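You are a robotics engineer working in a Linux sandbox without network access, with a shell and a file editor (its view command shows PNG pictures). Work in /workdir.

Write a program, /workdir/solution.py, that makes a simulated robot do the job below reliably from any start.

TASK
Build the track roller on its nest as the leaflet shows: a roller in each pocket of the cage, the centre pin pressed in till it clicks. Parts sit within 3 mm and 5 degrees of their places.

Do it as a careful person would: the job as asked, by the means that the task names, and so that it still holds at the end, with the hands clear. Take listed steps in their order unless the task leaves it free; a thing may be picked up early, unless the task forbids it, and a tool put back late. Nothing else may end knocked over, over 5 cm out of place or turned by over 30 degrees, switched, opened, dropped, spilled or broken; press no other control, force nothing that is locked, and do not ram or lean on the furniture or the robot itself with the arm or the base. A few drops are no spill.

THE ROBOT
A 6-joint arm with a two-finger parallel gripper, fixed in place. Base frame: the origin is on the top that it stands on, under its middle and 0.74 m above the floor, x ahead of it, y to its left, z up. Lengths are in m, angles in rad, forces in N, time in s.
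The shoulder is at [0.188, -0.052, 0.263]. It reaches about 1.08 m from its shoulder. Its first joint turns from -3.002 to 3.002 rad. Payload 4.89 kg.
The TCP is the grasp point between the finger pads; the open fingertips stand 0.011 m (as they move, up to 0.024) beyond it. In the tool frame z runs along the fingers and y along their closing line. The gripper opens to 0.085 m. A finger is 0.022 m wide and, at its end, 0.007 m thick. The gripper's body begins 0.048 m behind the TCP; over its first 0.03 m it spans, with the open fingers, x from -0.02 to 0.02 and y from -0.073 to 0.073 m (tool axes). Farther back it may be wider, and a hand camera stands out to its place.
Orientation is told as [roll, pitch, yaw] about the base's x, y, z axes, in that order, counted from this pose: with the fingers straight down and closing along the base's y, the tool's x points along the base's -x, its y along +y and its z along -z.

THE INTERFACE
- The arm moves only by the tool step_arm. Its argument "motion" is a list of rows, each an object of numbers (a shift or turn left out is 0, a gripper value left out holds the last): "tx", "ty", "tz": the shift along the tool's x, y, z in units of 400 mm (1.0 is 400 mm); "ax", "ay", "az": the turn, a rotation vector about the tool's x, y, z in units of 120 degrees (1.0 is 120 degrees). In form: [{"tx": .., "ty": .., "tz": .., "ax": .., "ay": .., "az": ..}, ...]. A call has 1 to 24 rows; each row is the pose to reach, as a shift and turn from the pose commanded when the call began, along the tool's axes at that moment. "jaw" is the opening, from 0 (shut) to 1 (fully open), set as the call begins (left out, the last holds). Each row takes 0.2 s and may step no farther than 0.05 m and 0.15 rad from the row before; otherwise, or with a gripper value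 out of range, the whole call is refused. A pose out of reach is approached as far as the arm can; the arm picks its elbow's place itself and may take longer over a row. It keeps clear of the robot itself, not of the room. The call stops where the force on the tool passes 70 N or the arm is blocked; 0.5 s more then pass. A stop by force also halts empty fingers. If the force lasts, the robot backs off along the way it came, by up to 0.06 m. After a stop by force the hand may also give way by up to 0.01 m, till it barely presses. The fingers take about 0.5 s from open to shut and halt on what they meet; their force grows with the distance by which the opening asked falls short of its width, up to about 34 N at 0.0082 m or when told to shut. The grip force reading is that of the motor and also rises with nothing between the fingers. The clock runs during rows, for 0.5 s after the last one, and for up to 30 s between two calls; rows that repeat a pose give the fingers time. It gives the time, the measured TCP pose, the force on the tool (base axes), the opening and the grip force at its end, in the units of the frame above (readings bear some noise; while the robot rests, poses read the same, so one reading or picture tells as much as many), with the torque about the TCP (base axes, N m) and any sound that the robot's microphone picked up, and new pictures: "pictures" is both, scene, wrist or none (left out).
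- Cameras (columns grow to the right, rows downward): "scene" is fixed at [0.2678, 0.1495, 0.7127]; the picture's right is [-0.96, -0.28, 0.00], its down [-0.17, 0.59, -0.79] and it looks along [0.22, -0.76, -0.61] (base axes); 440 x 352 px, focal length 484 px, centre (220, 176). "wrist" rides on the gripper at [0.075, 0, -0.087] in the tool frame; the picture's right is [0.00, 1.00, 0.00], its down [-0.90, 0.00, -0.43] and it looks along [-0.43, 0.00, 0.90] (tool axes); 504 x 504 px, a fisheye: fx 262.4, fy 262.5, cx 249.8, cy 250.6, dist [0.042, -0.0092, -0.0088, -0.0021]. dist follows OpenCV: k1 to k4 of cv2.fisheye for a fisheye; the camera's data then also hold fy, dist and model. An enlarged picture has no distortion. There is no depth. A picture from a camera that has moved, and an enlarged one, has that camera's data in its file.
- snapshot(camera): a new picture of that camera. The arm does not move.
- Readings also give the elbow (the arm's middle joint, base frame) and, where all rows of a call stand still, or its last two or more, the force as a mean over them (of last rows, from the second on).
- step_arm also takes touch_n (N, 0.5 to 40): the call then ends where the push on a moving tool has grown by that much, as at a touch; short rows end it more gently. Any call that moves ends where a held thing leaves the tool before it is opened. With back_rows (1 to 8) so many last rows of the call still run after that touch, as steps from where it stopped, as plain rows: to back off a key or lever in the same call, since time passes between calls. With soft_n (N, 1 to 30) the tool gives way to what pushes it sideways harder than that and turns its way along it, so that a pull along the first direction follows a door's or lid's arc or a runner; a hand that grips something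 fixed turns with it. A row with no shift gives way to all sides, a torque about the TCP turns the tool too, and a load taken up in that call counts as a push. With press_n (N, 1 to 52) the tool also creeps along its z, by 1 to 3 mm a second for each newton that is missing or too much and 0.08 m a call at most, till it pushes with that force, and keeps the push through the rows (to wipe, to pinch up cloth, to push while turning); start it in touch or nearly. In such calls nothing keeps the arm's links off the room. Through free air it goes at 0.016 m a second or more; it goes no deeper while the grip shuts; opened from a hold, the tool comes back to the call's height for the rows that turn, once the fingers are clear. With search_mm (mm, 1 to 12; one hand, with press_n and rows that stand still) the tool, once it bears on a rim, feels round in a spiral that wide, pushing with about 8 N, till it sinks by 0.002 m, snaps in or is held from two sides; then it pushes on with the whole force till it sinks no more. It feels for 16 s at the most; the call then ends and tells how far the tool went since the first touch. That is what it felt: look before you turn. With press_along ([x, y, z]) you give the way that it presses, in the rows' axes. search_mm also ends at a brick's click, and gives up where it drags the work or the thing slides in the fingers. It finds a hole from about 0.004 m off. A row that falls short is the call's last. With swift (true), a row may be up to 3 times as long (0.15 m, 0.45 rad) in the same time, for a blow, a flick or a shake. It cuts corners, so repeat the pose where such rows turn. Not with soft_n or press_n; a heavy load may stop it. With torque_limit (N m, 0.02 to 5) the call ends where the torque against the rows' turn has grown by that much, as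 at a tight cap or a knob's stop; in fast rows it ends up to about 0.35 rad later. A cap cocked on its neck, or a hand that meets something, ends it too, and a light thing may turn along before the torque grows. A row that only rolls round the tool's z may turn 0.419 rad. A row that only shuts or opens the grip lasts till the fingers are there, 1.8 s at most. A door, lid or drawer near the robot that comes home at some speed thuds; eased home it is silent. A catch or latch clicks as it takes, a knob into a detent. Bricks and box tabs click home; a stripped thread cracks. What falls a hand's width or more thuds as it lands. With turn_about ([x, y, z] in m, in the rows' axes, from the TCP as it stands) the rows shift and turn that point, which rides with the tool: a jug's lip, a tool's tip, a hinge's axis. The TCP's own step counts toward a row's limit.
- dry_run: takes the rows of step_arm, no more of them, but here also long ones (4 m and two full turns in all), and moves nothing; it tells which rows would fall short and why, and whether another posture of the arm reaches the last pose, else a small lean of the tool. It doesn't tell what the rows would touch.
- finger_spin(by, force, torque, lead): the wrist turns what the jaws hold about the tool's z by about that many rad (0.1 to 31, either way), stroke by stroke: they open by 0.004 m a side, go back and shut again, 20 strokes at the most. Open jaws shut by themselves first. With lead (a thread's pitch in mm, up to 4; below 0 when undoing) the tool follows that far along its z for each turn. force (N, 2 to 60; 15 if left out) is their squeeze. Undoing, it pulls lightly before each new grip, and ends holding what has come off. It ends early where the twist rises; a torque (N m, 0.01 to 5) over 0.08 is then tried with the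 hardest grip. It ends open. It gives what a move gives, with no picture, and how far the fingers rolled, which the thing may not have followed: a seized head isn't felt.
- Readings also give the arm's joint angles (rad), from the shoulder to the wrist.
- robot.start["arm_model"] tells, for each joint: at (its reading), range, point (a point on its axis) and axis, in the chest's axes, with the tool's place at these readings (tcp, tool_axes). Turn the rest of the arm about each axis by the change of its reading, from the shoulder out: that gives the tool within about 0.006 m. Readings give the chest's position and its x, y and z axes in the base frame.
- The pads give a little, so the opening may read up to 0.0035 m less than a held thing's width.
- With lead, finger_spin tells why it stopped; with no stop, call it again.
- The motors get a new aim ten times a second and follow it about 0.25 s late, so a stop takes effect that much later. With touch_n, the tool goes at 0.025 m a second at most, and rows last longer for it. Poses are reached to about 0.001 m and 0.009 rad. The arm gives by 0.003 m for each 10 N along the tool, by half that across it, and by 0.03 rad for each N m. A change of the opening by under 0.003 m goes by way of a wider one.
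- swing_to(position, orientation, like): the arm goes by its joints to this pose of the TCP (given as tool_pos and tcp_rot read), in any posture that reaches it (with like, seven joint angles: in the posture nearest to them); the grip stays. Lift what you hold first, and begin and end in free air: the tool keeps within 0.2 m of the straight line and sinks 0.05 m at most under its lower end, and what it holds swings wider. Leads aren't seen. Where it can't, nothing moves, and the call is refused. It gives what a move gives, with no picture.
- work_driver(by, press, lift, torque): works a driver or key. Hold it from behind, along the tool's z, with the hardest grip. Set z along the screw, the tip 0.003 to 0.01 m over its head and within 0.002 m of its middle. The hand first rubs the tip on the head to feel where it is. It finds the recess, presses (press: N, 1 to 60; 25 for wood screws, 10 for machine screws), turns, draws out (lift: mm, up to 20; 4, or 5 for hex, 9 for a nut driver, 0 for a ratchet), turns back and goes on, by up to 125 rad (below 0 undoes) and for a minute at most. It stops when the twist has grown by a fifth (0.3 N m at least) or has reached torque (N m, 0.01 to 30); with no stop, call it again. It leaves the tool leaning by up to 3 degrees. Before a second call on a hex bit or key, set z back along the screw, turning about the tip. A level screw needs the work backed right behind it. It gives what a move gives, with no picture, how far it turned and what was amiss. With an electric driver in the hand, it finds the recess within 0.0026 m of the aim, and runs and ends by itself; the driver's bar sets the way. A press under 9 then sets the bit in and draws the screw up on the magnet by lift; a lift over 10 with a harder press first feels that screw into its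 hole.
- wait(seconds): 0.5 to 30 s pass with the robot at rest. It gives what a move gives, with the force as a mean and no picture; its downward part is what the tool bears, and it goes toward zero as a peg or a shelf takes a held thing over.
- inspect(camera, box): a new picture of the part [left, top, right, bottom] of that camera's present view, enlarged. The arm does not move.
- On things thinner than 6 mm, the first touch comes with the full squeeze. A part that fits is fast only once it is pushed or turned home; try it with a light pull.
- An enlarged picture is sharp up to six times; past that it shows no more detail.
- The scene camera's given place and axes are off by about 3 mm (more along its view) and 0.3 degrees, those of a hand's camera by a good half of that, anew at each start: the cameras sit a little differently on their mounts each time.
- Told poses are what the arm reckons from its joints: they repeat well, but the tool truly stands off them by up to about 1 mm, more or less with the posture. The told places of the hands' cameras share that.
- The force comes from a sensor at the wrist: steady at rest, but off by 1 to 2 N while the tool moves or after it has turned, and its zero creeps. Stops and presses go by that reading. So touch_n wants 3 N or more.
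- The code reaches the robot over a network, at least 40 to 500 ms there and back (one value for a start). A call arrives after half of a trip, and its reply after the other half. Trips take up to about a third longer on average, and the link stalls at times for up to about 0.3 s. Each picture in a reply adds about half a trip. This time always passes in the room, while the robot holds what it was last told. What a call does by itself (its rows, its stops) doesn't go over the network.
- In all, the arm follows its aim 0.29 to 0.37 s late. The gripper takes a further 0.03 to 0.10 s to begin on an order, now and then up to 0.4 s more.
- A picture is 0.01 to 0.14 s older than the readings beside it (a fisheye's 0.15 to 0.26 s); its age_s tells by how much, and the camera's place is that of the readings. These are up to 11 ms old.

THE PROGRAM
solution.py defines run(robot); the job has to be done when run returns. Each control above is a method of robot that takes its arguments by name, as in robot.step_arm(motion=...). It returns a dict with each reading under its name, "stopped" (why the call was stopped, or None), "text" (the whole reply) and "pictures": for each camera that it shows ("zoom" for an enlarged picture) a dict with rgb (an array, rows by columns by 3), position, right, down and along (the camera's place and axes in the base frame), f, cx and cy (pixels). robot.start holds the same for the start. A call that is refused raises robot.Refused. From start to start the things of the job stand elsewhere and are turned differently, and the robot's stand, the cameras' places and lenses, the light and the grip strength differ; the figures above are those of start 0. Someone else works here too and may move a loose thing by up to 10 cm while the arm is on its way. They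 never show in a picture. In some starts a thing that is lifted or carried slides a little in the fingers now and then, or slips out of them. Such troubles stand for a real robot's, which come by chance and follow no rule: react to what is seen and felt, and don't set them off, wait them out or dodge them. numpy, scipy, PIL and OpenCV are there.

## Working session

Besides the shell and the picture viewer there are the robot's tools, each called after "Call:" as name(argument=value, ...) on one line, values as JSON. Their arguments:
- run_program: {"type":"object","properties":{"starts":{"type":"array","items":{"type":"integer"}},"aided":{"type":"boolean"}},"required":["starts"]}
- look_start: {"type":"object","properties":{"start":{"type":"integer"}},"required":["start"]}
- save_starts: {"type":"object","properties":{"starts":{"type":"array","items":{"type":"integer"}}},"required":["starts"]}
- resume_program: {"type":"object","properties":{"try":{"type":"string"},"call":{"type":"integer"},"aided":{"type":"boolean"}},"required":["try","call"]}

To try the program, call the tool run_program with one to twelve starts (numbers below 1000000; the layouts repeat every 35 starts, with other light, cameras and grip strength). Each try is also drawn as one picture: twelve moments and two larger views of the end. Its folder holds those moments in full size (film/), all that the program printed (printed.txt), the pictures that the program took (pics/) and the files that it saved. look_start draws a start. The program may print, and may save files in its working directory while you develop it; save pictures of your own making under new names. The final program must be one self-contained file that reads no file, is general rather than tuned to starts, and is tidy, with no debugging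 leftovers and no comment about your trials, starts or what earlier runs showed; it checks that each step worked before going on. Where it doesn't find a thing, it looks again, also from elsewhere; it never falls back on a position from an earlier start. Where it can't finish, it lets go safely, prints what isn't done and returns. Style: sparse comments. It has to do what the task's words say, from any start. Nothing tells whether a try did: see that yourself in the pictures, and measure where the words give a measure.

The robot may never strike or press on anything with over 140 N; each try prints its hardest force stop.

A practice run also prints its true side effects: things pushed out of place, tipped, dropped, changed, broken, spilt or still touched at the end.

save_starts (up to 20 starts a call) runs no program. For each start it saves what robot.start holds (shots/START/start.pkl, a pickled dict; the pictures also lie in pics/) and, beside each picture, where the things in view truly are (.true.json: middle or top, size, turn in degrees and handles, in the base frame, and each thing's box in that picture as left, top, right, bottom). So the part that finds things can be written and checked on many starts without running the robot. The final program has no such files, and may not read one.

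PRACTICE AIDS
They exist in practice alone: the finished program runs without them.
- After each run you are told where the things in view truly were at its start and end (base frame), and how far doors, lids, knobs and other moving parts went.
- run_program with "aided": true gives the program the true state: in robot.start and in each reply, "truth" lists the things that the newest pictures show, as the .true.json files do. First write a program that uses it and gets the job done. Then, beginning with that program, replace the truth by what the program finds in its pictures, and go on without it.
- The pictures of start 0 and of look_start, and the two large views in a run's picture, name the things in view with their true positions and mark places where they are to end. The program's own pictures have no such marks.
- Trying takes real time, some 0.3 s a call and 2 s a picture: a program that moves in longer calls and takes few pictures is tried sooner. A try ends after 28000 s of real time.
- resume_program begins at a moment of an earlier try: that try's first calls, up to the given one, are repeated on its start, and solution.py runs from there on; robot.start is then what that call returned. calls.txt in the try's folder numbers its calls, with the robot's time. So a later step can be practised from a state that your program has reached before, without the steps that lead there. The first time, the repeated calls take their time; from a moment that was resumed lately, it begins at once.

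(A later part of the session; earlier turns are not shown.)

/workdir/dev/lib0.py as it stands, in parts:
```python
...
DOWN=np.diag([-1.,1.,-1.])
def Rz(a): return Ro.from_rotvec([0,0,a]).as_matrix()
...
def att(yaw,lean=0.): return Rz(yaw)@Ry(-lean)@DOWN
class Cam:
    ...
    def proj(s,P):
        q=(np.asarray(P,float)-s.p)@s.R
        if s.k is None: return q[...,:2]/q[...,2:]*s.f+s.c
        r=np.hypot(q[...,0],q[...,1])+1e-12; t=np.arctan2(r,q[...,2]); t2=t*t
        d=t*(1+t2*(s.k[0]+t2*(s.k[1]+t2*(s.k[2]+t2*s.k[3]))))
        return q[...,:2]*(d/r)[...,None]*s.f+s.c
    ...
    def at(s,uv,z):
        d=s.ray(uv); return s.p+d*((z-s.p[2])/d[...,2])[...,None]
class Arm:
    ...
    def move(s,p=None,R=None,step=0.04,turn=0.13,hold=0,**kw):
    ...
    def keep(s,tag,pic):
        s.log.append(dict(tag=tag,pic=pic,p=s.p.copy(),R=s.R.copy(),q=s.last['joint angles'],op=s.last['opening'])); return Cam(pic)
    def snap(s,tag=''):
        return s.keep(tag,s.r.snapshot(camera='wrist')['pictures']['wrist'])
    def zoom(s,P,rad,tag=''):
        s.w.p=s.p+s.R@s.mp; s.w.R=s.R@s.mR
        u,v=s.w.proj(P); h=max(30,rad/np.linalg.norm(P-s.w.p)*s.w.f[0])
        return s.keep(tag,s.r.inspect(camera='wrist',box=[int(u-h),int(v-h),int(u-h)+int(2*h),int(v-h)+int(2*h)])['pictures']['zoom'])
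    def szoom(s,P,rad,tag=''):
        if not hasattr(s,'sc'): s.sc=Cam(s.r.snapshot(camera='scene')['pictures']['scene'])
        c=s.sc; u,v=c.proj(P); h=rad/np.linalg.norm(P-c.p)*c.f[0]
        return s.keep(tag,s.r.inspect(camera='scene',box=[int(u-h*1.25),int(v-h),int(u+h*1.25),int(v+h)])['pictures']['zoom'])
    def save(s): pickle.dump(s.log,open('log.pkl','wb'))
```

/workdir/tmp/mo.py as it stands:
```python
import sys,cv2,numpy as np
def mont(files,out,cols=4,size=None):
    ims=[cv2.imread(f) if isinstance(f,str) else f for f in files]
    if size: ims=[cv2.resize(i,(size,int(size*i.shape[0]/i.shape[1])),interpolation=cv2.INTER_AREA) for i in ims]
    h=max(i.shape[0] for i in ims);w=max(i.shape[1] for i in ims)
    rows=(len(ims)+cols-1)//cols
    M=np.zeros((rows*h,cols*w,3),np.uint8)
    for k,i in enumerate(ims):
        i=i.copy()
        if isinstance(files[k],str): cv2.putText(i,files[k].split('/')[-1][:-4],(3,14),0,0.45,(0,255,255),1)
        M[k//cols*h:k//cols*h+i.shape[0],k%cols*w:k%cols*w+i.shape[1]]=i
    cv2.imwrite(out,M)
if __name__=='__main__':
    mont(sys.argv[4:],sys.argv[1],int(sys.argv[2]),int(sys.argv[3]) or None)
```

View /workdir/tmp/a.png

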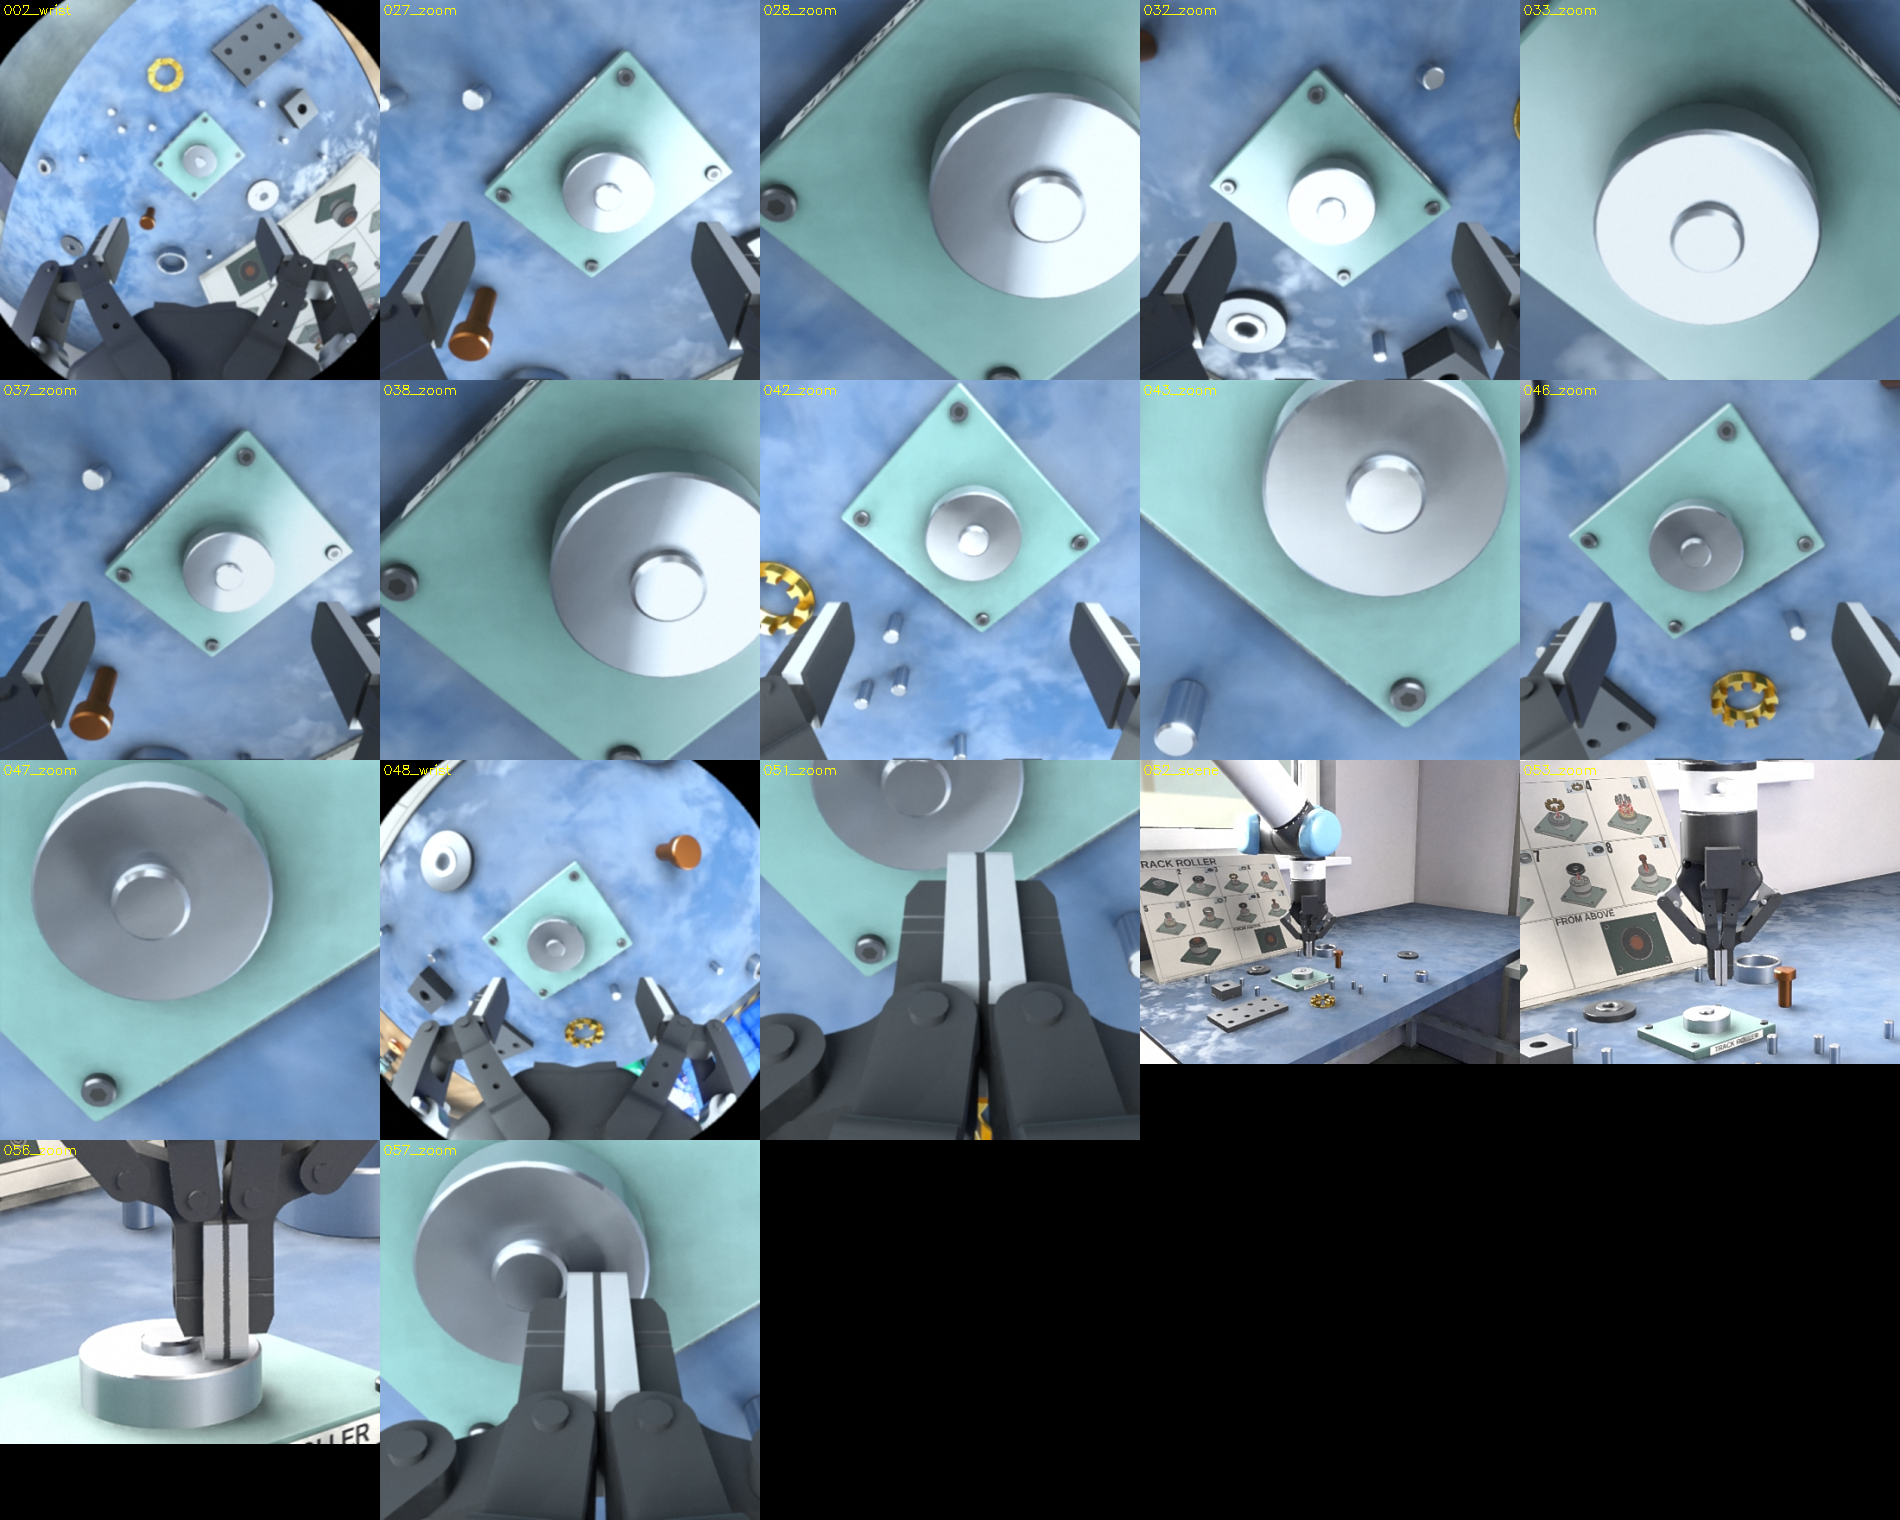

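```bash
cd /workdir; cat > dev/e2.py <<'E'
def run(robot):
    a=Arm(robot)
    N=np.array([0.5895,-0.3985,0.024])
    for yaw in (0.7,-0.86,-2.4,-3.8):
        a.move([N[0],N[1],0.075],att(yaw),hold=2)
        a.zoom(N,0.075,'nest'); a.zoom(N,0.03,'boss')
    yaw=-0.86
    a.move(R=att(-2.4)); a.move(R=att(yaw))
    u=np.array([np.cos(yaw),np.sin(yaw),0]); v=np.array([-u[1],u[0],0])
    for nm,d in (('rad',u),('tan',v)):
        p0=a.cp.copy(); out=[]
        for k in list(range(1,11))+list(range(9,-3,-1)):
            a.move(p0+d*k*0.00025); out.append(np.round([k*.25,(a.p-p0)@u*1e3,(a.p-p0)@v*1e3,(a.p-p0)[2]*1e3],2))
        print(nm); print(np.array(out).T)
    p0=a.cp.copy(); out=[]
    for k in range(8):
        t=p0+(u+v)*k*0.00015
        a.move(t+[0,0,0.004]+v*0.003); a.move(t)
        out.append(np.round([k*.15,(a.p-t)@u*1e3,(a.p-t)@v*1e3,(a.p-t)[2]*1e3],2))
    print('reapproach'); print(np.array(out).T); out=[]
    for k in range(8):
        a.move(a.cp-[0,0,0.002]); t=a.cp
        out.append(np.round([(a.p-t)@u*1e3,(a.p-t)@v*1e3,(a.p-t)[2]*1e3],2))
    print('down'); print(np.array(out).T)
    for nm,P,r in (('stepped',[0.658,-0.285,0.008],.036),('cage',[0.473,-0.442,0.006],.03),('roller',[0.521,-0.519,0.01],.018),('inner',[0.599,-0.66,0.012],.025),('pin',[0.689,-0.475,0.03],.028),('outer',[0.799,-0.443,0.012],.04)):
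        P=np.array(P)
        a.move(np.r_[a.cp[:2],0.1])
        a.move(np.r_[P[:2],0.1],att(yaw))
        z=P[2]+0.04
        a.move(np.r_[P[:2],z],hold=2); a.zoom(P,r,nm)
        a.move(np.r_[P[:2],z+.02],att(yaw-1.5),hold=2); a.zoom(P,r,nm)
        a.move(np.r_[P[:2],z+.02],att(yaw-2.7),hold=2); a.zoom(P,r,nm)
        a.move(np.r_[P[:2],0.07]-a.cR[:,0]*0.075,hold=2); a.zoom(P,r,nm)
    a.move(np.r_[a.cp[:2],0.1])
    P=np.array([0.784,-0.665,0.006])
    a.move(np.r_[P[:2],0.07]-a.cR[:,0]*0.075,hold=2); a.zoom(P,.036,'flat')
    a.move(np.r_[P[:2],0.07]-a.cR[:,0]*0.14,hold=2); a.zoom(P,.036,'flat')
    a.move([0.62,-0.36,0.16],att(-1.2))
    a.move([0.62,-0.36,0.16],att(0.77,0.5),hold=2); a.snap('leaf')
    for b in ([130,130,380,380],[130,130,255,255],[255,130,380,255],[130,230,255,355],[255,230,380,355]):
        a.keep('leaf',robot.inspect(camera='wrist',box=b)['pictures']['zoom'])
    for P in ([0.658,-0.285,0.008],[0.473,-0.442,0.006],[0.521,-0.519,0.01],[0.689,-0.475,0.022]): a.szoom(np.array(P),0.03,'side')
    a.save()
E
cat dev/lib0.py dev/e2.py > solution.py
```

```text
(no output)
```

Call:
run_program(starts=[2], aided=true)

```text
start 2: the program crashed; ended at 189 s after 147 calls; force stops 0; side effects: none; picture: runs/006_start2/film.png
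truly, at the start (base frame, m): stepped side plate middle [0.658, -0.285, 0.005], turned 119.0 degrees; roller cage middle [0.473, -0.442, 0.005], turned -178.0 degrees; inner ring middle [0.599, -0.66, 0.01], turned 148.0 degrees; outer ring middle [0.799, -0.443, 0.011], turned -7.0 degrees; flat side plate middle [0.784, -0.665, 0.004], turned 115.0 degrees; bearing roller middle [0.547, -0.461, 0.009], turned 147.0 degrees; bearing roller middle [0.521, -0.519, 0.009], turned -24.0 degrees; bearing roller middle [0.51, -0.308, 0.009], turned 34.0 degrees; bearing roller middle [0.783, -0.371, 0.009], turned 134.0 degrees; bearing roller middle [0.583, -0.185, 0.009], turned 61.0 degrees; bearing roller middle [0.548, -0.506, 0.009], turned -123.0 degrees; bearing roller middle [0.562, -0.266, 0.009], turned -55.0 degrees; bearing roller middle [0.589, -0.579, 0.009], turned 54.0 degrees; centre pin middle [0.689, -0.475, 0.022], turned -43.0 degrees; belt pulley middle [0.316, -0.08, 0.007], turned -45.0 degrees; spacer sleeve middle [0.262, -0.118, 0.006], turned -45.0 degrees
truly, at the end (base frame, m): stepped side plate middle [0.658, -0.285, 0.005], turned 119.0 degrees; roller cage middle [0.473, -0.442, 0.005], turned -178.0 degrees; inner ring middle [0.565, -0.598, 0.01], turned 145.0 degrees; outer ring middle [0.799, -0.443, 0.011], turned -7.0 degrees; flat side plate middle [0.784, -0.665, 0.004], turned 115.0 degrees; bearing roller middle [0.547, -0.461, 0.009], turned 147.0 degrees; bearing roller middle [0.521, -0.519, 0.009], turned -24.0 degrees; bearing roller middle [0.51, -0.308, 0.009], turned 34.0 degrees; bearing roller middle [0.783, -0.371, 0.009], turned 134.0 degrees; bearing roller middle [0.583, -0.185, 0.009], turned 61.0 degrees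; bearing roller middle [0.548, -0.506, 0.009], turned -123.0 degrees; bearing roller middle [0.562, -0.266, 0.009], turned -55.0 degrees; bearing roller middle [0.589, -0.579, 0.009], turned 54.0 degrees; centre pin middle [0.689, -0.475, 0.022], turned -43.0 degrees; leaflet middle [0.783, -0.171, 0.133], turned -46.0 degrees
rad
[[ 0.25  0.5   0.75  1.    1.25  1.5   1.75  2.    2.25  2.5   2.25  2.    1.75  1.5   1.25  1.    0.75  0.5   0.25  0.   -0.25 -0.5 ]
 [ 0.25  0.25  0.25  0.78  0.78  1.71  1.65  1.65  2.2   2.11  2.11  2.11  2.11  2.11  1.42  0.84  0.84  0.84  0.84  0.    0.   -0.46]
 [-0.48 -0.48 -0.48 -0.93 -0.93 -0.16 -0.23 -0.23 -0.97 -0.76 -0.76 -0.76 -0.76 -0.76 -0.04 -0.86 -0.86 -0.86 -0.86  0.    0.   -0.53]
 [-0.5  -0.6  -0.6  -0.6  -0.6  -0.9  -0.8  -0.8   0.2   0.    0.1   0.1   0.    0.   -0.2   0.    0.    0.    0.   -0.1  -0.1  -0.1 ]]
tan
[[ 0.25  0.5   0.75  1.    1.25  1.5   1.75  2.    2.25  2.5   2.25  2.    1.75  1.5   1.25  1.    0.75  0.5   0.25  0.   -0.25 -0.5 ]
 [-0.03 -0.03  0.09  0.11  0.11  0.11  0.11 -0.21 -0.19 -0.27 -0.27 -0.27 -0.27 -0.2  -0.16 -0.26 -0.26 -0.26  0.43  0.36  0.36  0.36]
 [-0.47 -0.47  0.75  0.47  0.47  0.47  0.47  1.93  1.65  1.72  1.72  1.72  1.72  1.79  0.31  0.65  0.65  0.65 -1.   -0.93 -0.93 -0.93]
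 [-0.3  -0.2  -0.2  -0.2  -0.2  -0.2  -0.2  -0.2  -0.2  -0.2  -0.2  -0.2  -0.2  -0.2  -0.3  -0.5  -0.4  -0.4  -0.4  -0.5  -0.5  -0.5 ]]
reapproach
[[ 0.    0.15  0.3   0.45  0.6   0.75  0.9   1.05]
 [ 0.01  0.08  0.04 -0.11  0.13  0.11 -0.12 -0.2 ]
 [-0.53 -0.73 -0.45 -0.6  -0.3  -0.29 -0.38 -0.45]
 [-0.6   0.5   0.3  -0.1  -0.3  -0.3  -0.3  -0.6 ]]
down
[[-0.13 -0.27 -0.33 -0.21 -0.14 -0.21 -0.34 -0.2 ]
 [-0.52 -0.53 -0.6  -0.31 -0.38 -0.31 -0.46 -0.45]
 [-0.7  -0.2  -0.7  -0.4  -0.1  -0.2  -0.4  -0.6 ]]
Traceback (most recent call last):
  File "solution.py", line 105, in run
    a.move(np.r_[P[:2],0.07]-a.cR[:,0]*0.14,hold=2); a.zoom(P,.036,'flat')
                                                     ~~~~~~^^^^^^^^^^^^^^^
  File "solution.py", line 63, in zoom
    return s.keep(tag,s.r.inspect(camera='wrist',box=[int(u-h),int(v-h),int(u-h)+int(2*h),int(v-h)+int(2*h)])['pictures']['zoom'])
                      ~~~~~~~~~~~^^^^^^^^^^^^^^^^^^^^^^^^^^^^^^^^^^^^^^^^^^^^^^^^^^^^^^^^^^^^^^^^^^^^^^^^^^^^
Refused: -35 is not a number from 0 to 504
```

```bash
cd /workdir; d=$(ls -d runs/*|tail -1); python3 tmp/mo.py tmp/a.png 8 240 $(ls $d/pics/*.png | tail -n +11)
```

```text
(no output)
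```

View /workdir/tmp/a.png

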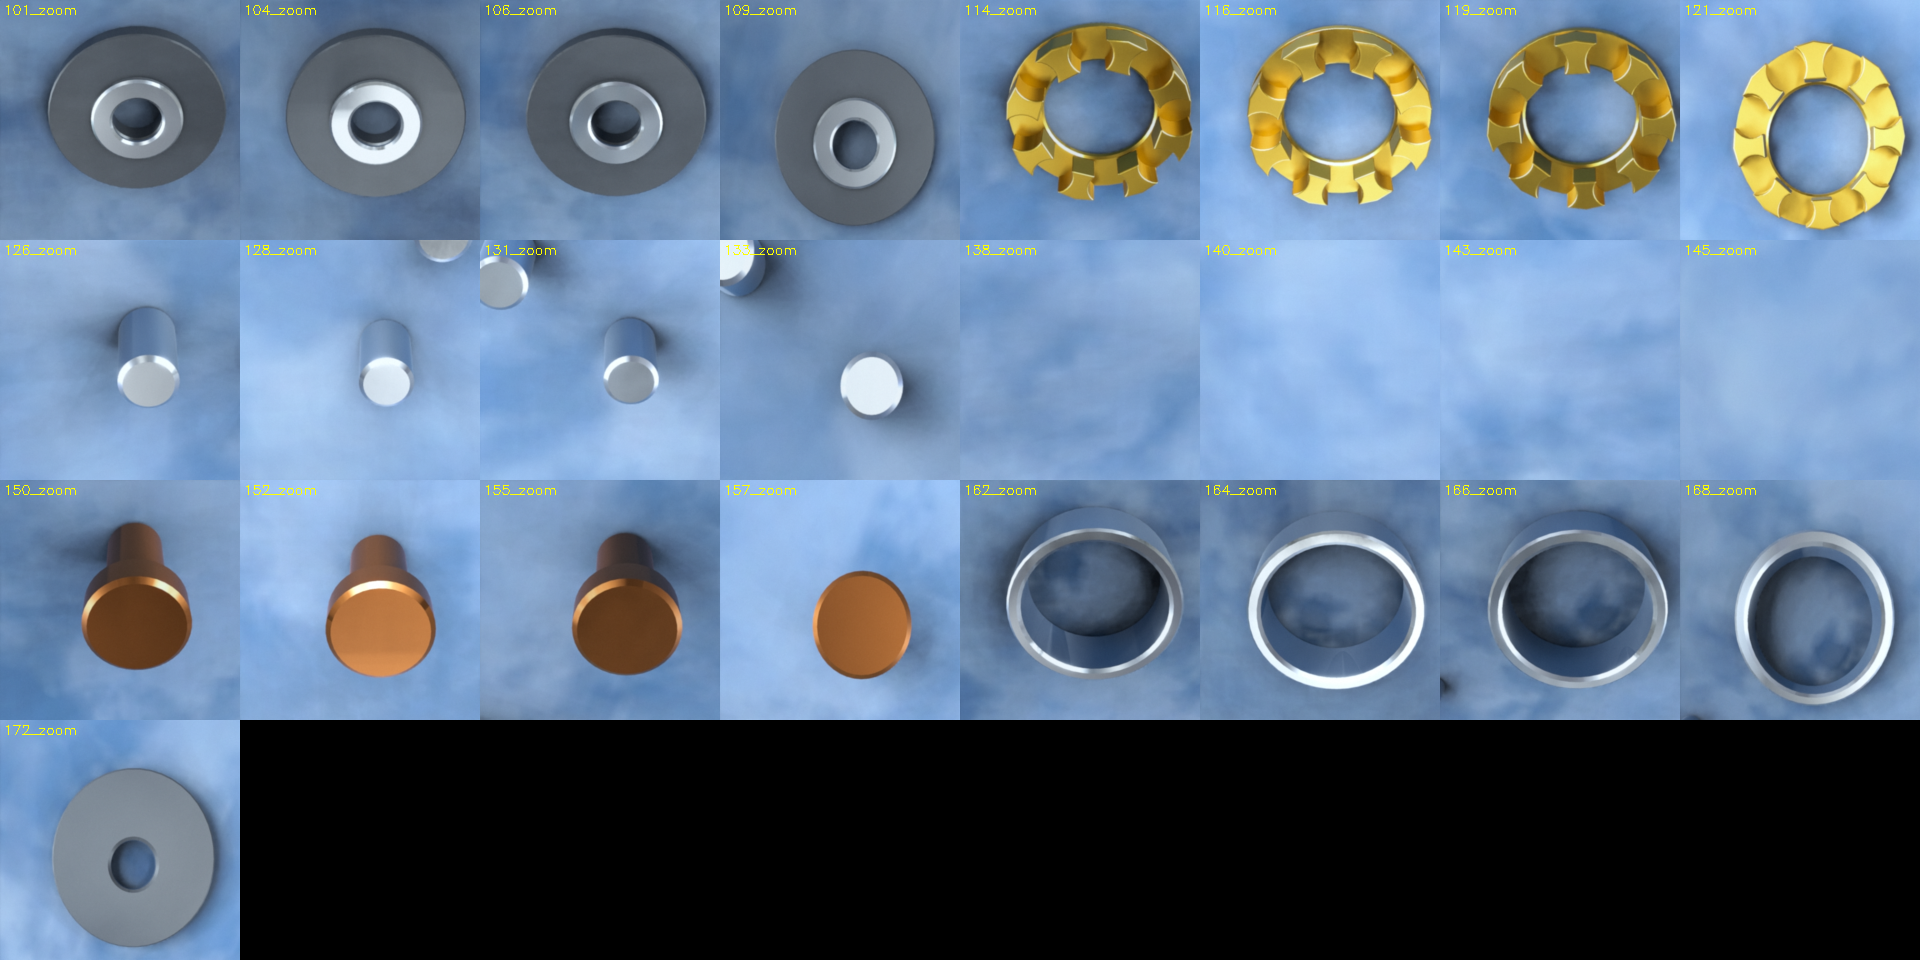

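```bash
cd /workdir; cat > tmp/geo.py <<'E'
import sys,json,glob; sys.path[:0]=['dev','tmp']
from lib0 import *
from mo import mont
from scipy.optimize import least_squares
from scipy.ndimage import map_coordinates
def load(f):
    p=json.load(open(f[:-4]+'.json')); p['rgb']=cv2.imread(f)[:,:,::-1].copy(); return Cam(p)
def corr(c,d):
    import copy; e=copy.copy(c); e.p=c.p+c.R@d[:3]; e.R=c.R@Ro.from_rotvec(d[3:6]).as_matrix(); return e
def circ(C,r,n=90):
    t=np.arange(n)*2*np.pi/n; e=np.c_[np.cos(t),np.sin(t),0*t]; return C+r*e,np.c_[-e[:,1],e[:,0],0*t]
def peaks(c,P,T,w):
    uv=c.proj(P); t=c.proj(P+T*1e-4)-uv; t/=np.linalg.norm(t,axis=1)[:,None]; n=np.c_[t[:,1],-t[:,0]]
    s=np.arange(-w,w+.01,.25); q=uv[:,None]+n[:,None]*s[None,:,None]
    if not hasattr(c,'g'): c.g=cv2.GaussianBlur(c.rgb.astype(np.float32),(0,0),0.8)
    f=lambda q:np.stack([map_coordinates(c.g[...,k],[q[...,1],q[...,0]],order=1,mode='nearest') for k in range(3)],-1)
    g=np.linalg.norm(f(q+n[:,None]*.75)-f(q-n[:,None]*.75),axis=-1)
    k=g.argmax(1); ok=(k>0)&(k<len(s)-1)&(g.max(1)>6)
    return uv+n*s[k][:,None],n,ok
def rect(c,C,h,res,z=None):
    g=np.arange(-h,h,res); X,Y=np.meshgrid(g,-g); P=np.stack([X+C[0],Y+C[1],X*0+C[2]],-1)
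    uv=c.proj(P).astype(np.float32); return cv2.remap(c.rgb[:,:,::-1],uv[...,0],uv[...,1],cv2.INTER_CUBIC)
if __name__=='__main__':
    fs=sorted(glob.glob('runs/006_start2/pics/*zoom.png'))[:8]; cs=[load(f) for f in fs]
    # start from the nominal mount
    d=pickle.load(open('shots/2/start.pkl','rb')); R=Ro.from_euler('xyz',d['tcp_rot']).as_matrix()@DOWN; w=Cam(d['pictures']['wrist'])
    mp=R.T@(w.p-d['tool_pos']); mR=R.T@w.R
    x=np.r_[mR.T@(np.array([.075,0,-.0875])-mp),0,0,0,0.5905,-0.3995,0.024,0.022]
    mont([rect(corr(c,x),x[6:9],.03 if i%2 else .075,.00015 if i%2 else .000375) for i,c in enumerate(cs)],'tmp/a.png',4)
E
python3 tmp/geo.py
```

```text
(no output)
```

View /workdir/tmp/a.png

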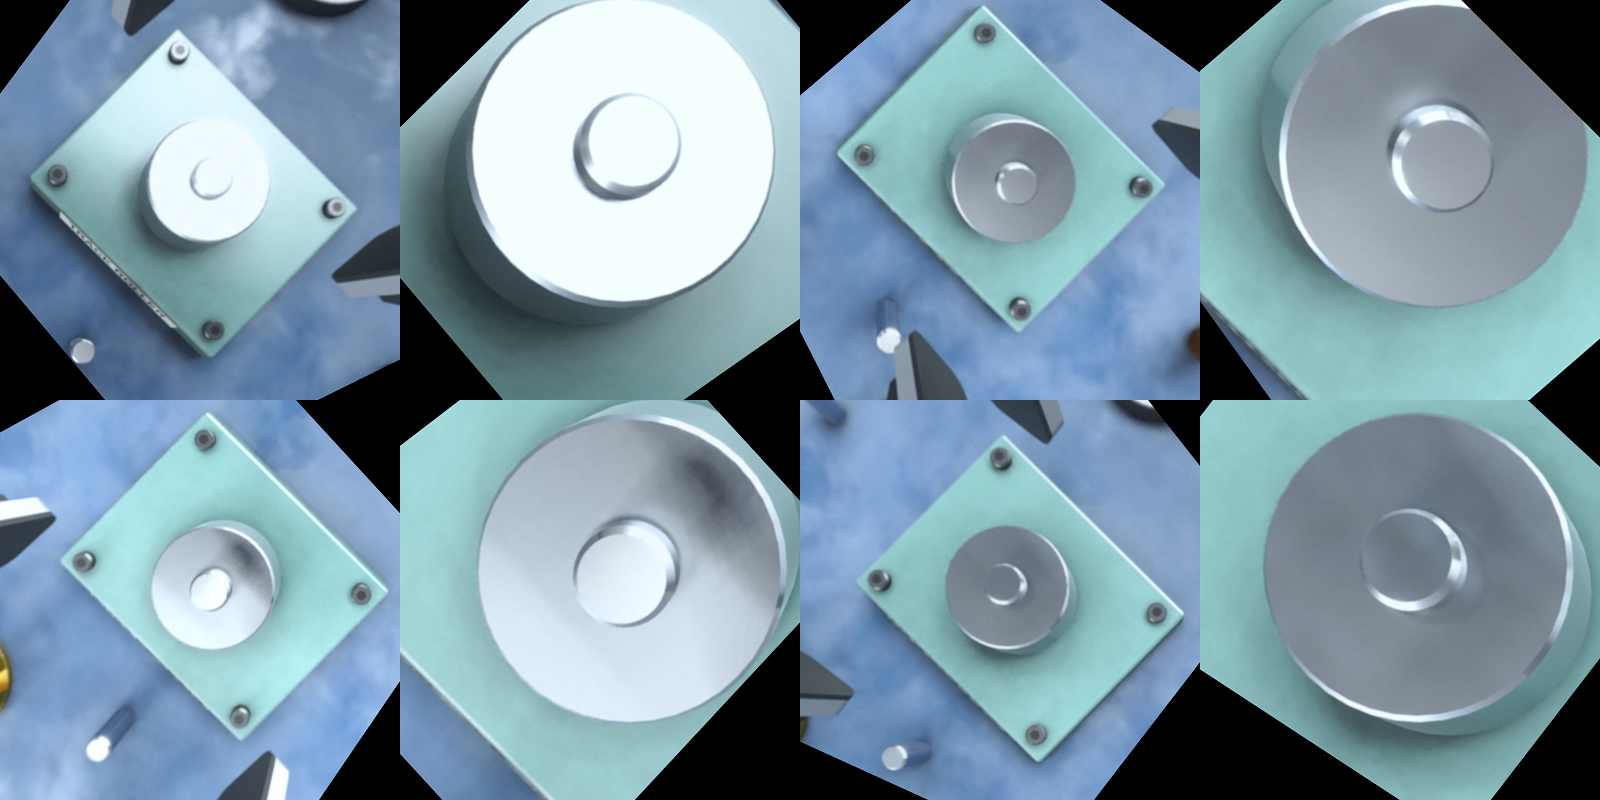

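```bash
cd /workdir; cat > tmp/geo2.py <<'E'
import sys; sys.path[:0]=['dev','tmp']
from geo import *
fs=sorted(glob.glob('runs/006_start2/pics/*zoom.png')); cs=[load(f) for f in fs]
d=pickle.load(open('shots/2/start.pkl','rb')); R=Ro.from_euler('xyz',d['tcp_rot']).as_matrix()@DOWN; w=Cam(d['pictures']['wrist'])
mp=R.T@(w.p-d['tool_pos']); mR=R.T@w.R
def best(c,C,r,h=.005):
    g=cv2.GaussianBlur(c.rgb.astype(np.float32),(0,0),1.0); gx=cv2.Sobel(g,-1,1,0)/8; gy=cv2.Sobel(g,-1,0,1)/8
    P,T=circ(C,r,72); uv=c.proj(P); t=c.proj(P+T*1e-4)-uv; t/=np.linalg.norm(t,axis=1)[:,None]; n=np.c_[t[:,1],-t[:,0]]
    s=np.arange(-h,h,.0001); D=np.stack(list(np.meshgrid(s,s))+[np.zeros((len(s),)*2)],-1).reshape(-1,3)
    q=c.proj(P[None]+D[:,None]).astype(np.float32)
    G=cv2.remap(gx,q[...,0],q[...,1],1)*n[None,:,:1]+cv2.remap(gy,q[...,0],q[...,1],1)*n[None,:,1:]
    G=np.linalg.norm(G,axis=-1); S=(G/(G+4)).mean(1); return C+D[S.argmax()],S.max()
objs=[('boss',range(0,8),[.5952,-.3942,.027],np.arange(.0215,.0232,.0002)),('spig',range(1,8,2),[.5952,-.3942,.030],np.arange(.006,.0072,.0002)),('stepped',range(8,12),[.658,-.285,.008],np.arange(.0275,.029,.0002)),('roller',range(16,20),[.521,-.519,.018],np.arange(.0038,.0045,.0002)),('pin',range(24,28),[.689,-.475,.043],np.arange(.0108,.012,.0002))]
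obs=[];x=[0]*6
for k,(nm,ids,C,rs) in enumerate(objs):
    for i in ids:
        (Ci,s),r=max(((best(cs[i],np.array(C),r),r) for r in rs),key=lambda t:t[0][1])
        print(nm,i,Ci,round(s,2),round(r,4))
        P,T=circ(Ci,r); uv,n,ok=peaks(cs[i],P,T,2); obs.append((k,cs[i],uv[ok]))
    x+=list(C)+[r]
def res(x):
    return np.concatenate([(np.linalg.norm(corr(c,x).at(uv,x[8+4*k])-x[6+4*k:9+4*k],axis=1)-x[9+4*k])*1e3 for k,c,uv in obs]+[[(x[8+8]-.008)*3e3,(x[8+12]-.018)*3e3]])
s=least_squares(res,x,loss='cauchy',f_scale=.1,x_scale=1e-3); x=s.x
print(x[:6]*1e3,'mount',mp+mR@x[:3],(mR@Ro.from_rotvec(x[3:6]).as_matrix()).T); print(x[6:].reshape(-1,4)*1e3, np.median(abs(s.fun)))
np.save('tmp/cal2.npy',x)
E
python3 tmp/geo2.py
```

```text
boss 0 [ 0.5911 -0.3924  0.027 ] 0.75 0.0223
boss 1 [ 0.5913 -0.3922  0.027 ] 0.84 0.0221
boss 2 [ 0.5951 -0.3907  0.027 ] 0.78 0.0225
boss 3 [ 0.5956 -0.3904  0.027 ] 0.62 0.0221
boss 4 [ 0.5972 -0.395   0.027 ] 0.85 0.0221
boss 5 [ 0.5972 -0.3948  0.027 ] 0.83 0.0221
boss 6 [ 0.5931 -0.3971  0.027 ] 0.81 0.0225
boss 7 [ 0.5938 -0.3969  0.027 ] 0.8 0.0227
spig 1 [ 0.5915 -0.3921  0.03  ] 0.77 0.0064
spig 3 [ 0.5958 -0.3905  0.03  ] 0.78 0.0064
spig 5 [ 0.5969 -0.3951  0.03  ] 0.69 0.0064
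spig 7 [ 0.5933 -0.3965  0.03  ] 0.76 0.0064
stepped 8 [ 0.6598 -0.2816  0.008 ] 0.74 0.0277
stepped 9 [ 0.6593 -0.2857  0.008 ] 0.67 0.0277
stepped 10 [ 0.6563 -0.2861  0.008 ] 0.74 0.0277
stepped 11 [ 0.6544 -0.2849  0.008 ] 0.7 0.0277
roller 16 [ 0.5228 -0.5156  0.018 ] 0.73 0.004
roller 17 [ 0.5224 -0.5201  0.018 ] 0.75 0.0042
roller 18 [ 0.5189 -0.5203  0.018 ] 0.73 0.0042
roller 19 [ 0.5178 -0.5192  0.018 ] 0.71 0.0042
pin 24 [ 0.6894 -0.4712  0.043 ] 0.83 0.0118
pin 25 [ 0.6898 -0.4763  0.043 ] 0.82 0.011
pin 26 [ 0.6874 -0.4769  0.043 ] 0.76 0.0118
pin 27 [ 0.6855 -0.4754  0.043 ] 0.88 0.0118
[-2.8784  0.2225 -3.6565  3.8871 -0.7827  8.2463] mount [ 0.0768 -0.0014 -0.0912] [[-0.0082  1.     -0.0016]
 [-0.9046 -0.0081 -0.4262]
 [-0.4262 -0.0021  0.9046]]
[[ 594.4388 -393.4822   24.284    23.1306]
 [ 594.5025 -393.3867   27.6759    6.6652]
 [ 657.5565 -283.482     7.7996   28.3373]
 [ 520.5247 -517.7035   18.0048    4.2076]
 [ 688.0042 -473.8814   41.7585   12.3851]] 0.06904062192079549
```

```bash
cd /workdir; cat > tmp/geo3.py <<'E'
import sys; sys.path[:0]=['dev','tmp']
from geo import *
fs=sorted(glob.glob('runs/006_start2/pics/*zoom.png')); x=np.load('tmp/cal2.npy'); cs=[corr(load(f),x) for f in fs]
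def rz(cams,C,r0,r1,z0,z1):
    rs=np.arange(r0,r1,.05)*1e-3; zs=np.arange(z0,z1,.05)*1e-3; S=0
    for c in cams:
        g=cv2.GaussianBlur(c.rgb.astype(np.float32),(0,0),.6); gx=cv2.Sobel(g,-1,1,0)/8; gy=cv2.Sobel(g,-1,0,1)/8
        E,T=circ(np.zeros(3),1,60); P=np.r_[C,zs.mean()]+E*rs.mean(); t=c.proj(P+T*1e-4)-c.proj(P); t/=np.linalg.norm(t,axis=1)[:,None]; n=np.c_[t[:,1],-t[:,0]]
        rows=[]
        for z in zs:
            q=c.proj(np.r_[C,z]+rs[:,None,None]*E).astype(np.float32)
            a=cv2.remap(gx,q[...,0],q[...,1],1); b=cv2.remap(gy,q[...,0],q[...,1],1)
            G=np.linalg.norm(a*n[None,:,:1]+b*n[None,:,1:],axis=-1)
            pk=(G>=np.roll(G,1,0))&(G>=np.roll(G,-1,0)); pk[0]=pk[-1]=0
            rows.append((pk*G/(G+4)).mean(1))
        S=S+np.array(rows)
    S=cv2.GaussianBlur(S,(0,0),1.5); m=(S==cv2.dilate(S,np.ones((11,11))))
    ij=np.argwhere(m); ij=ij[np.argsort(-S[m])[:5]]
    return [(round(rs[j]*1e3,2).item(),round(zs[i]*1e3,2).item(),round(S[i,j]/len(cams)*10,2).item()) for i,j in ij]
X=x[6:].reshape(-1,4)
print('boss',rz(cs[1:8:2],X[0,:2],21,25,22,26),rz(cs[1:8:2],X[0,:2],21,25,7,14))
print('spig',rz(cs[1:8:2],X[0,:2],5,9,22,29))
print('stepped',rz(cs[8:12],X[2,:2],27,30,-1,10),'\n',rz(cs[8:12],X[2,:2],12,17,6,12),'\n',rz(cs[8:12],X[2,:2],6,11,-1,12))
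print('roller',rz(cs[16:20],X[3,:2],3,6,15,20))
print('pin',rz(cs[24:28],X[4,:2],10,14,30,45),rz(cs[24:27],X[4,:2],5,9,-1,4))
print('outer',rz(cs[28:32],[.798,-.4416],24,32,19,24))
C=np.array([.4725,-.4408])
mont([rect(cs[15],np.r_[C,.010],.03,.000075),rect(cs[12],np.r_[C,.010],.03,.000075)],'tmp/a.png',2)
E
python3 tmp/geo3.py
```

```text
boss [(23.1, 24.25, 1.16), (23.9, 23.25, 1.05), (24.6, 22.0, 0.52), (24.3, 24.6, 0.49), (24.65, 25.6, 0.47)] [(23.95, 10.35, 0.49), (24.05, 11.0, 0.42), (23.65, 8.95, 0.38), (24.65, 12.15, 0.36), (24.15, 12.0, 0.34)]
spig [(7.7, 26.65, 1.09), (6.7, 27.7, 1.08), (8.05, 25.1, 0.69), (7.8, 24.35, 0.66), (7.7, 24.0, 0.65)]
stepped [(28.35, 7.8, 1.03), (27.9, 8.5, 0.89), (28.55, 1.6, 0.52), (28.25, 0.4, 0.51), (28.4, 1.05, 0.5)] 
 [(13.7, 11.0, 1.0), (14.45, 9.8, 0.85), (14.8, 10.85, 0.71), (15.05, 8.45, 0.68), (14.0, 11.85, 0.64)] 
 [(8.7, 11.0, 0.98), (7.85, 10.1, 0.93), (7.6, 8.15, 0.81), (7.55, 10.7, 0.71), (8.5, 6.3, 0.6)]
roller [(4.2, 17.95, 1.73), (5.0, 17.05, 1.69), (4.3, 15.55, 0.88), (4.95, 19.5, 0.82), (4.15, 19.45, 0.8)]
pin [(12.4, 41.9, 1.54), (11.2, 43.35, 1.23), (12.55, 40.2, 0.83), (11.5, 39.9, 0.77), (12.65, 39.4, 0.77)] [(7.2, 0.9, 0.49), (7.55, 0.95, 0.48), (7.75, 2.25, 0.47), (7.75, 1.45, 0.46), (7.4, 0.5, 0.46)]
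outer [(30.05, 20.35, 0.59), (30.15, 20.9, 0.58), (29.4, 22.2, 0.58), (24.8, 20.95, 0.57), (26.55, 21.4, 0.57)]
```

View /workdir/tmp/a.png

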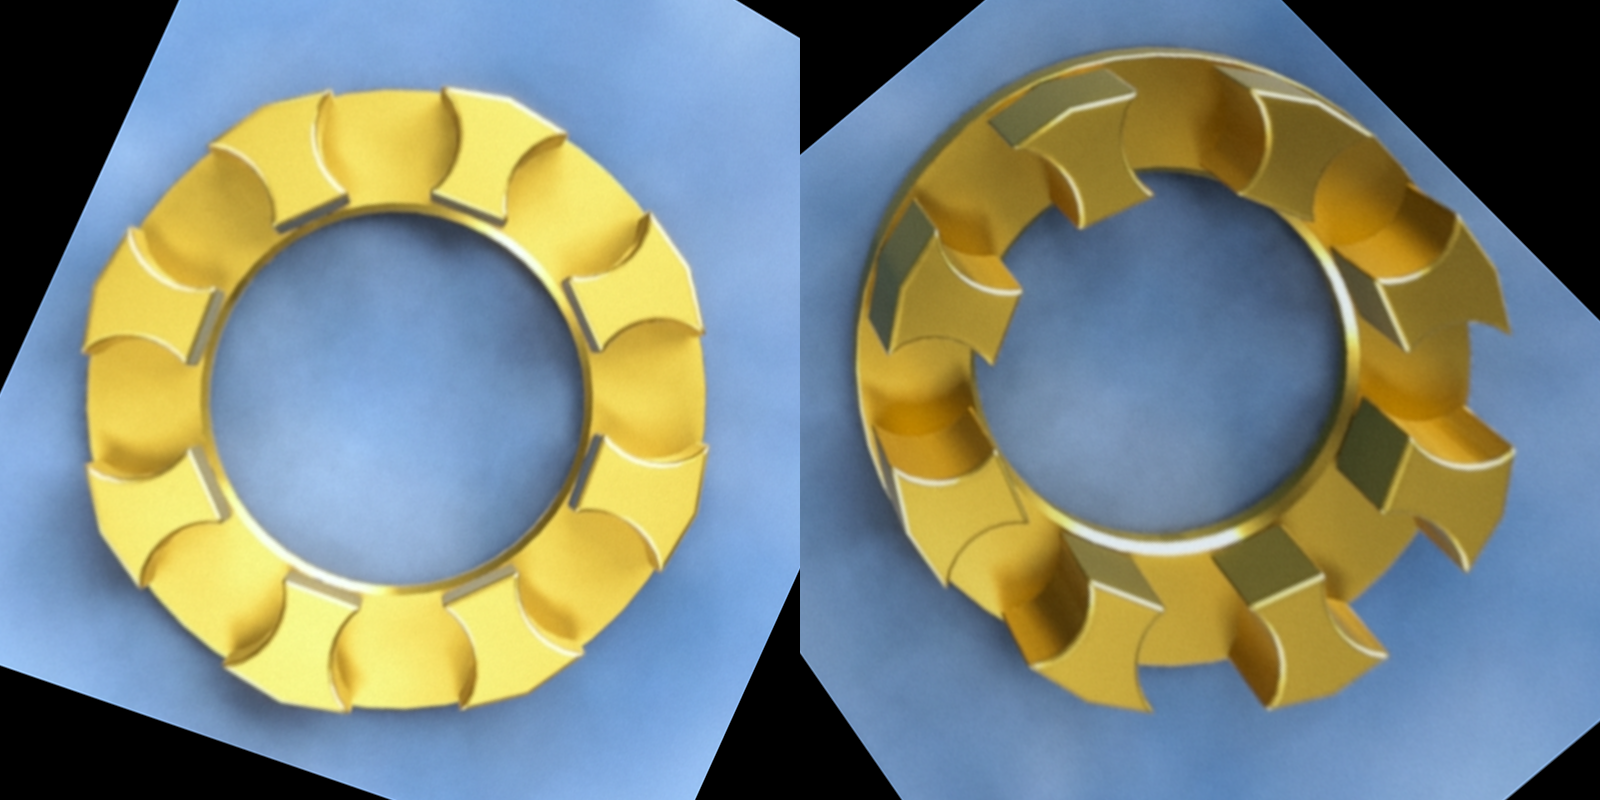

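```bash
cd /workdir; cat > tmp/nest.py <<'E'
import sys; sys.path[:0]=['dev','tmp']
from geo import *
def hints(c):
    res=.004
    xs=np.arange(-.3,1.2,res); ys=np.arange(-1.1,1.1,res); X,Y=np.meshgrid(xs,ys); P=np.stack([X,Y,X*0+.01],-1)
    uv=c.proj(P).astype(np.float32); uv[((P-c.p)@c.R[:,2])<0.05]=-9
    im=np.log(c.rgb.astype(np.float32)+12)
    g=im[...,1]-.4*im[...,0]-.6*im[...,2]
    g=cv2.remap(np.clip(g-np.median(g),-.1,.15),uv[...,0],uv[...,1],1)
    core=cv2.GaussianBlur(g,(0,0),.006/res)
    def ring(r,n): 
        return np.sort([np.roll(core,(int(round(r*np.sin(a)/res)),int(round(r*np.cos(a)/res))),(0,1)) for a in np.arange(n)*2*np.pi/n],0)
    S=ring(.035,12)[3:9].mean(0)-ring(.085,16)[-3:].mean(0)
    S[(np.hypot(X-.06,Y)>1.0)|(np.hypot(X-.06,Y)<.25)]=0
    out=[]
    for k in range(3):
        i=np.unravel_index(S.argmax(),S.shape); out.append((S[i],P[i])); S[np.hypot(X-X[i],Y-Y[i])<.1]=0
    return out
ims=[];N={}
for i in list(range(37))+[70]:
    d=pickle.load(open(f'shots/{i}/start.pkl','rb')); c=Cam(d['pictures']['scene'])
    h=hints(c); print(i,[round(float(s),3) for s,_ in h],h[0][1][:2],round(np.hypot(h[0][1][0]-.06,h[0][1][1]),2),end=' | ' if i%2==0 else '\n'); N[i]=h[0][1]
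    ims.append(rect(c,h[0][1],.1,.0015))
mont(ims,'tmp/a.png',10); pickle.dump(N,open('tmp/nests.pkl','wb'))
E
python3 tmp/nest.py
```

```text
0 [0.114, 0.028, 0.022] [ 0.464 -0.66 ] 0.77 | 1 [0.106, 0.042, 0.032] [ 0.592 -0.404] 0.67
2 [0.089, 0.04, 0.028] [ 0.588 -0.4  ] 0.66 | 3 [0.063, 0.044, 0.036] [ 0.684 -0.328] 0.7
4 [0.078, 0.032, 0.03] [ 0.604 -0.516] 0.75 | 5 [0.141, 0.032, 0.031] [0.736 0.096] 0.68
6 [0.147, 0.023, 0.021] [ 0.6  -0.26] 0.6 | 7 [0.072, 0.029, 0.022] [0.7  0.14] 0.66
8 [0.067, 0.043, 0.037] [ 0.672 -0.328] 0.69 | 9 [0.069, 0.032, 0.031] [ 0.668 -0.324] 0.69
10 [0.052, 0.041, 0.039] [ 0.584 -0.396] 0.66 | 11 [0.105, 0.025, 0.019] [ 0.464 -0.592] 0.72
12 [0.111, 0.035, 0.025] [ 0.6   -0.464] 0.71 | 13 [0.12, 0.025, 0.023] [ 0.604 -0.42 ] 0.69
14 [0.074, 0.039, 0.03] [ 0.656 -0.4  ] 0.72 | 15 [0.15, 0.039, 0.038] [ 0.66  -0.324] 0.68
16 [0.12, 0.041, 0.029] [ 0.568 -0.556] 0.75 | 17 [0.152, 0.037, 0.029] [ 0.656 -0.308] 0.67
18 [0.121, 0.036, 0.032] [ 0.588 -0.464] 0.7 | 19 [0.086, 0.041, 0.031] [ 0.668 -0.396] 0.73
20 [0.085, 0.035, 0.032] [ 0.596 -0.336] 0.63 | 21 [0.138, 0.029, 0.022] [ 0.672 -0.392] 0.73
22 [0.105, 0.034, 0.03] [ 0.412 -0.6  ] 0.7 | 23 [0.134, 0.043, 0.029] [ 0.744 -0.4  ] 0.79
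24 [0.074, 0.03, 0.029] [0.696 0.136] 0.65 | 25 [0.095, 0.043, 0.026] [ 0.648 -0.468] 0.75
26 [0.138, 0.031, 0.027] [ 0.588 -0.468] 0.71 | 27 [0.089, 0.03, 0.024] [ 0.592 -0.392] 0.66
28 [0.128, 0.034, 0.028] [0.692 0.136] 0.65 | 29 [0.103, 0.057, 0.029] [ 0.456 -0.52 ] 0.65
30 [0.069, 0.033, 0.028] [ 0.668 -0.336] 0.69 | 31 [0.094, 0.037, 0.029] [0.748 0.096] 0.69
32 [0.141, 0.028, 0.027] [ 0.6   -0.468] 0.71 | 33 [0.146, 0.049, 0.043] [ 0.436 -0.492] 0.62
34 [0.105, 0.023, 0.015] [0.732 0.092] 0.68 | 35 [0.138, 0.066, 0.021] [ 0.46  -0.672] 0.78
36 [0.099, 0.039, 0.028] [ 0.576 -0.392] 0.65 | 70 [0.097, 0.053, 0.027] [ 0.456 -0.664] 0.77 | 
```

View /workdir/tmp/a.png

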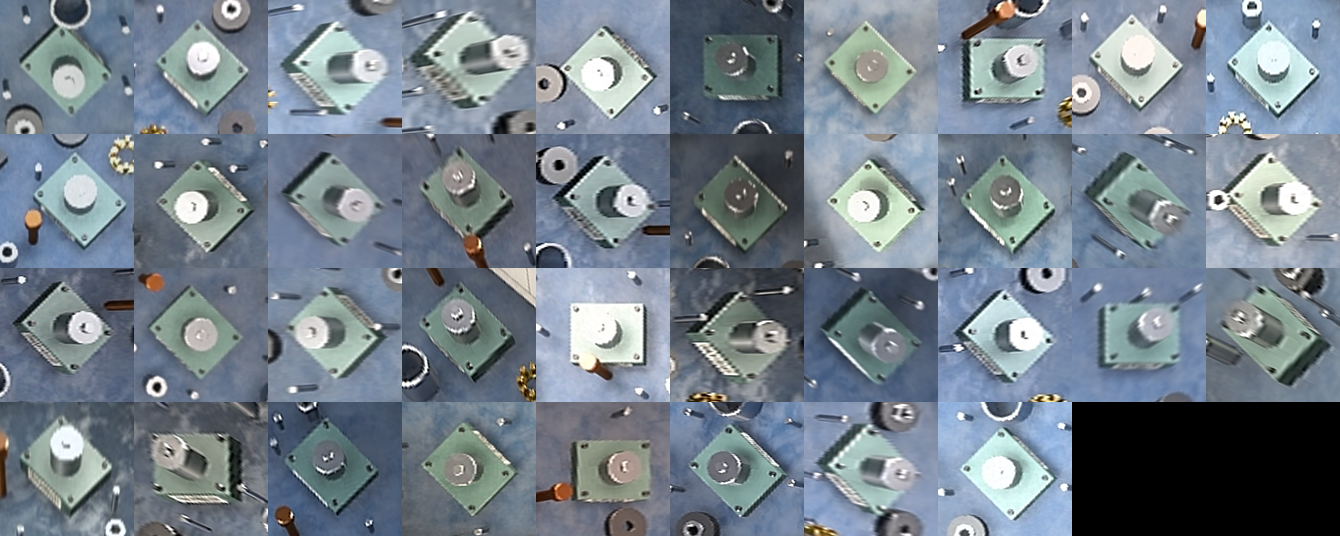

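```bash
cd /workdir; cat > tmp/geo4.py <<'E'
import sys; sys.path[:0]=['dev','tmp']
from geo import *
fs=sorted(glob.glob('runs/006_start2/pics/*zoom.png')); x=np.load('tmp/cal2.npy'); cs=[corr(load(f),x) for f in fs]
def rect2(c,C,yaw,hx,hy,res):
    X,Y=np.meshgrid(np.arange(hx[0],hx[1],res),-np.arange(-hy[1],-hy[0],res)); P=np.stack([X,Y,X*0],-1)@Rz(yaw).T+C
    uv=c.proj(P).astype(np.float32); return cv2.remap(c.rgb[:,:,::-1],uv[...,0],uv[...,1],cv2.INTER_CUBIC)
C=np.r_[x[6:8],.010]; y=np.radians(-45)
o=corr(load('runs/005_start2/pics/002_wrist.png'),x)
cv2.imwrite('tmp/a.png',np.hstack([rect2(cs[4],C,y,(-.06,.06),(-.06,.06),.0002)[:600],rect2(o,C,y,(-.45,.45),(-.3,.3),.001)[:600]]))
E
python3 tmp/geo4.py
```

```text
(no output)
```

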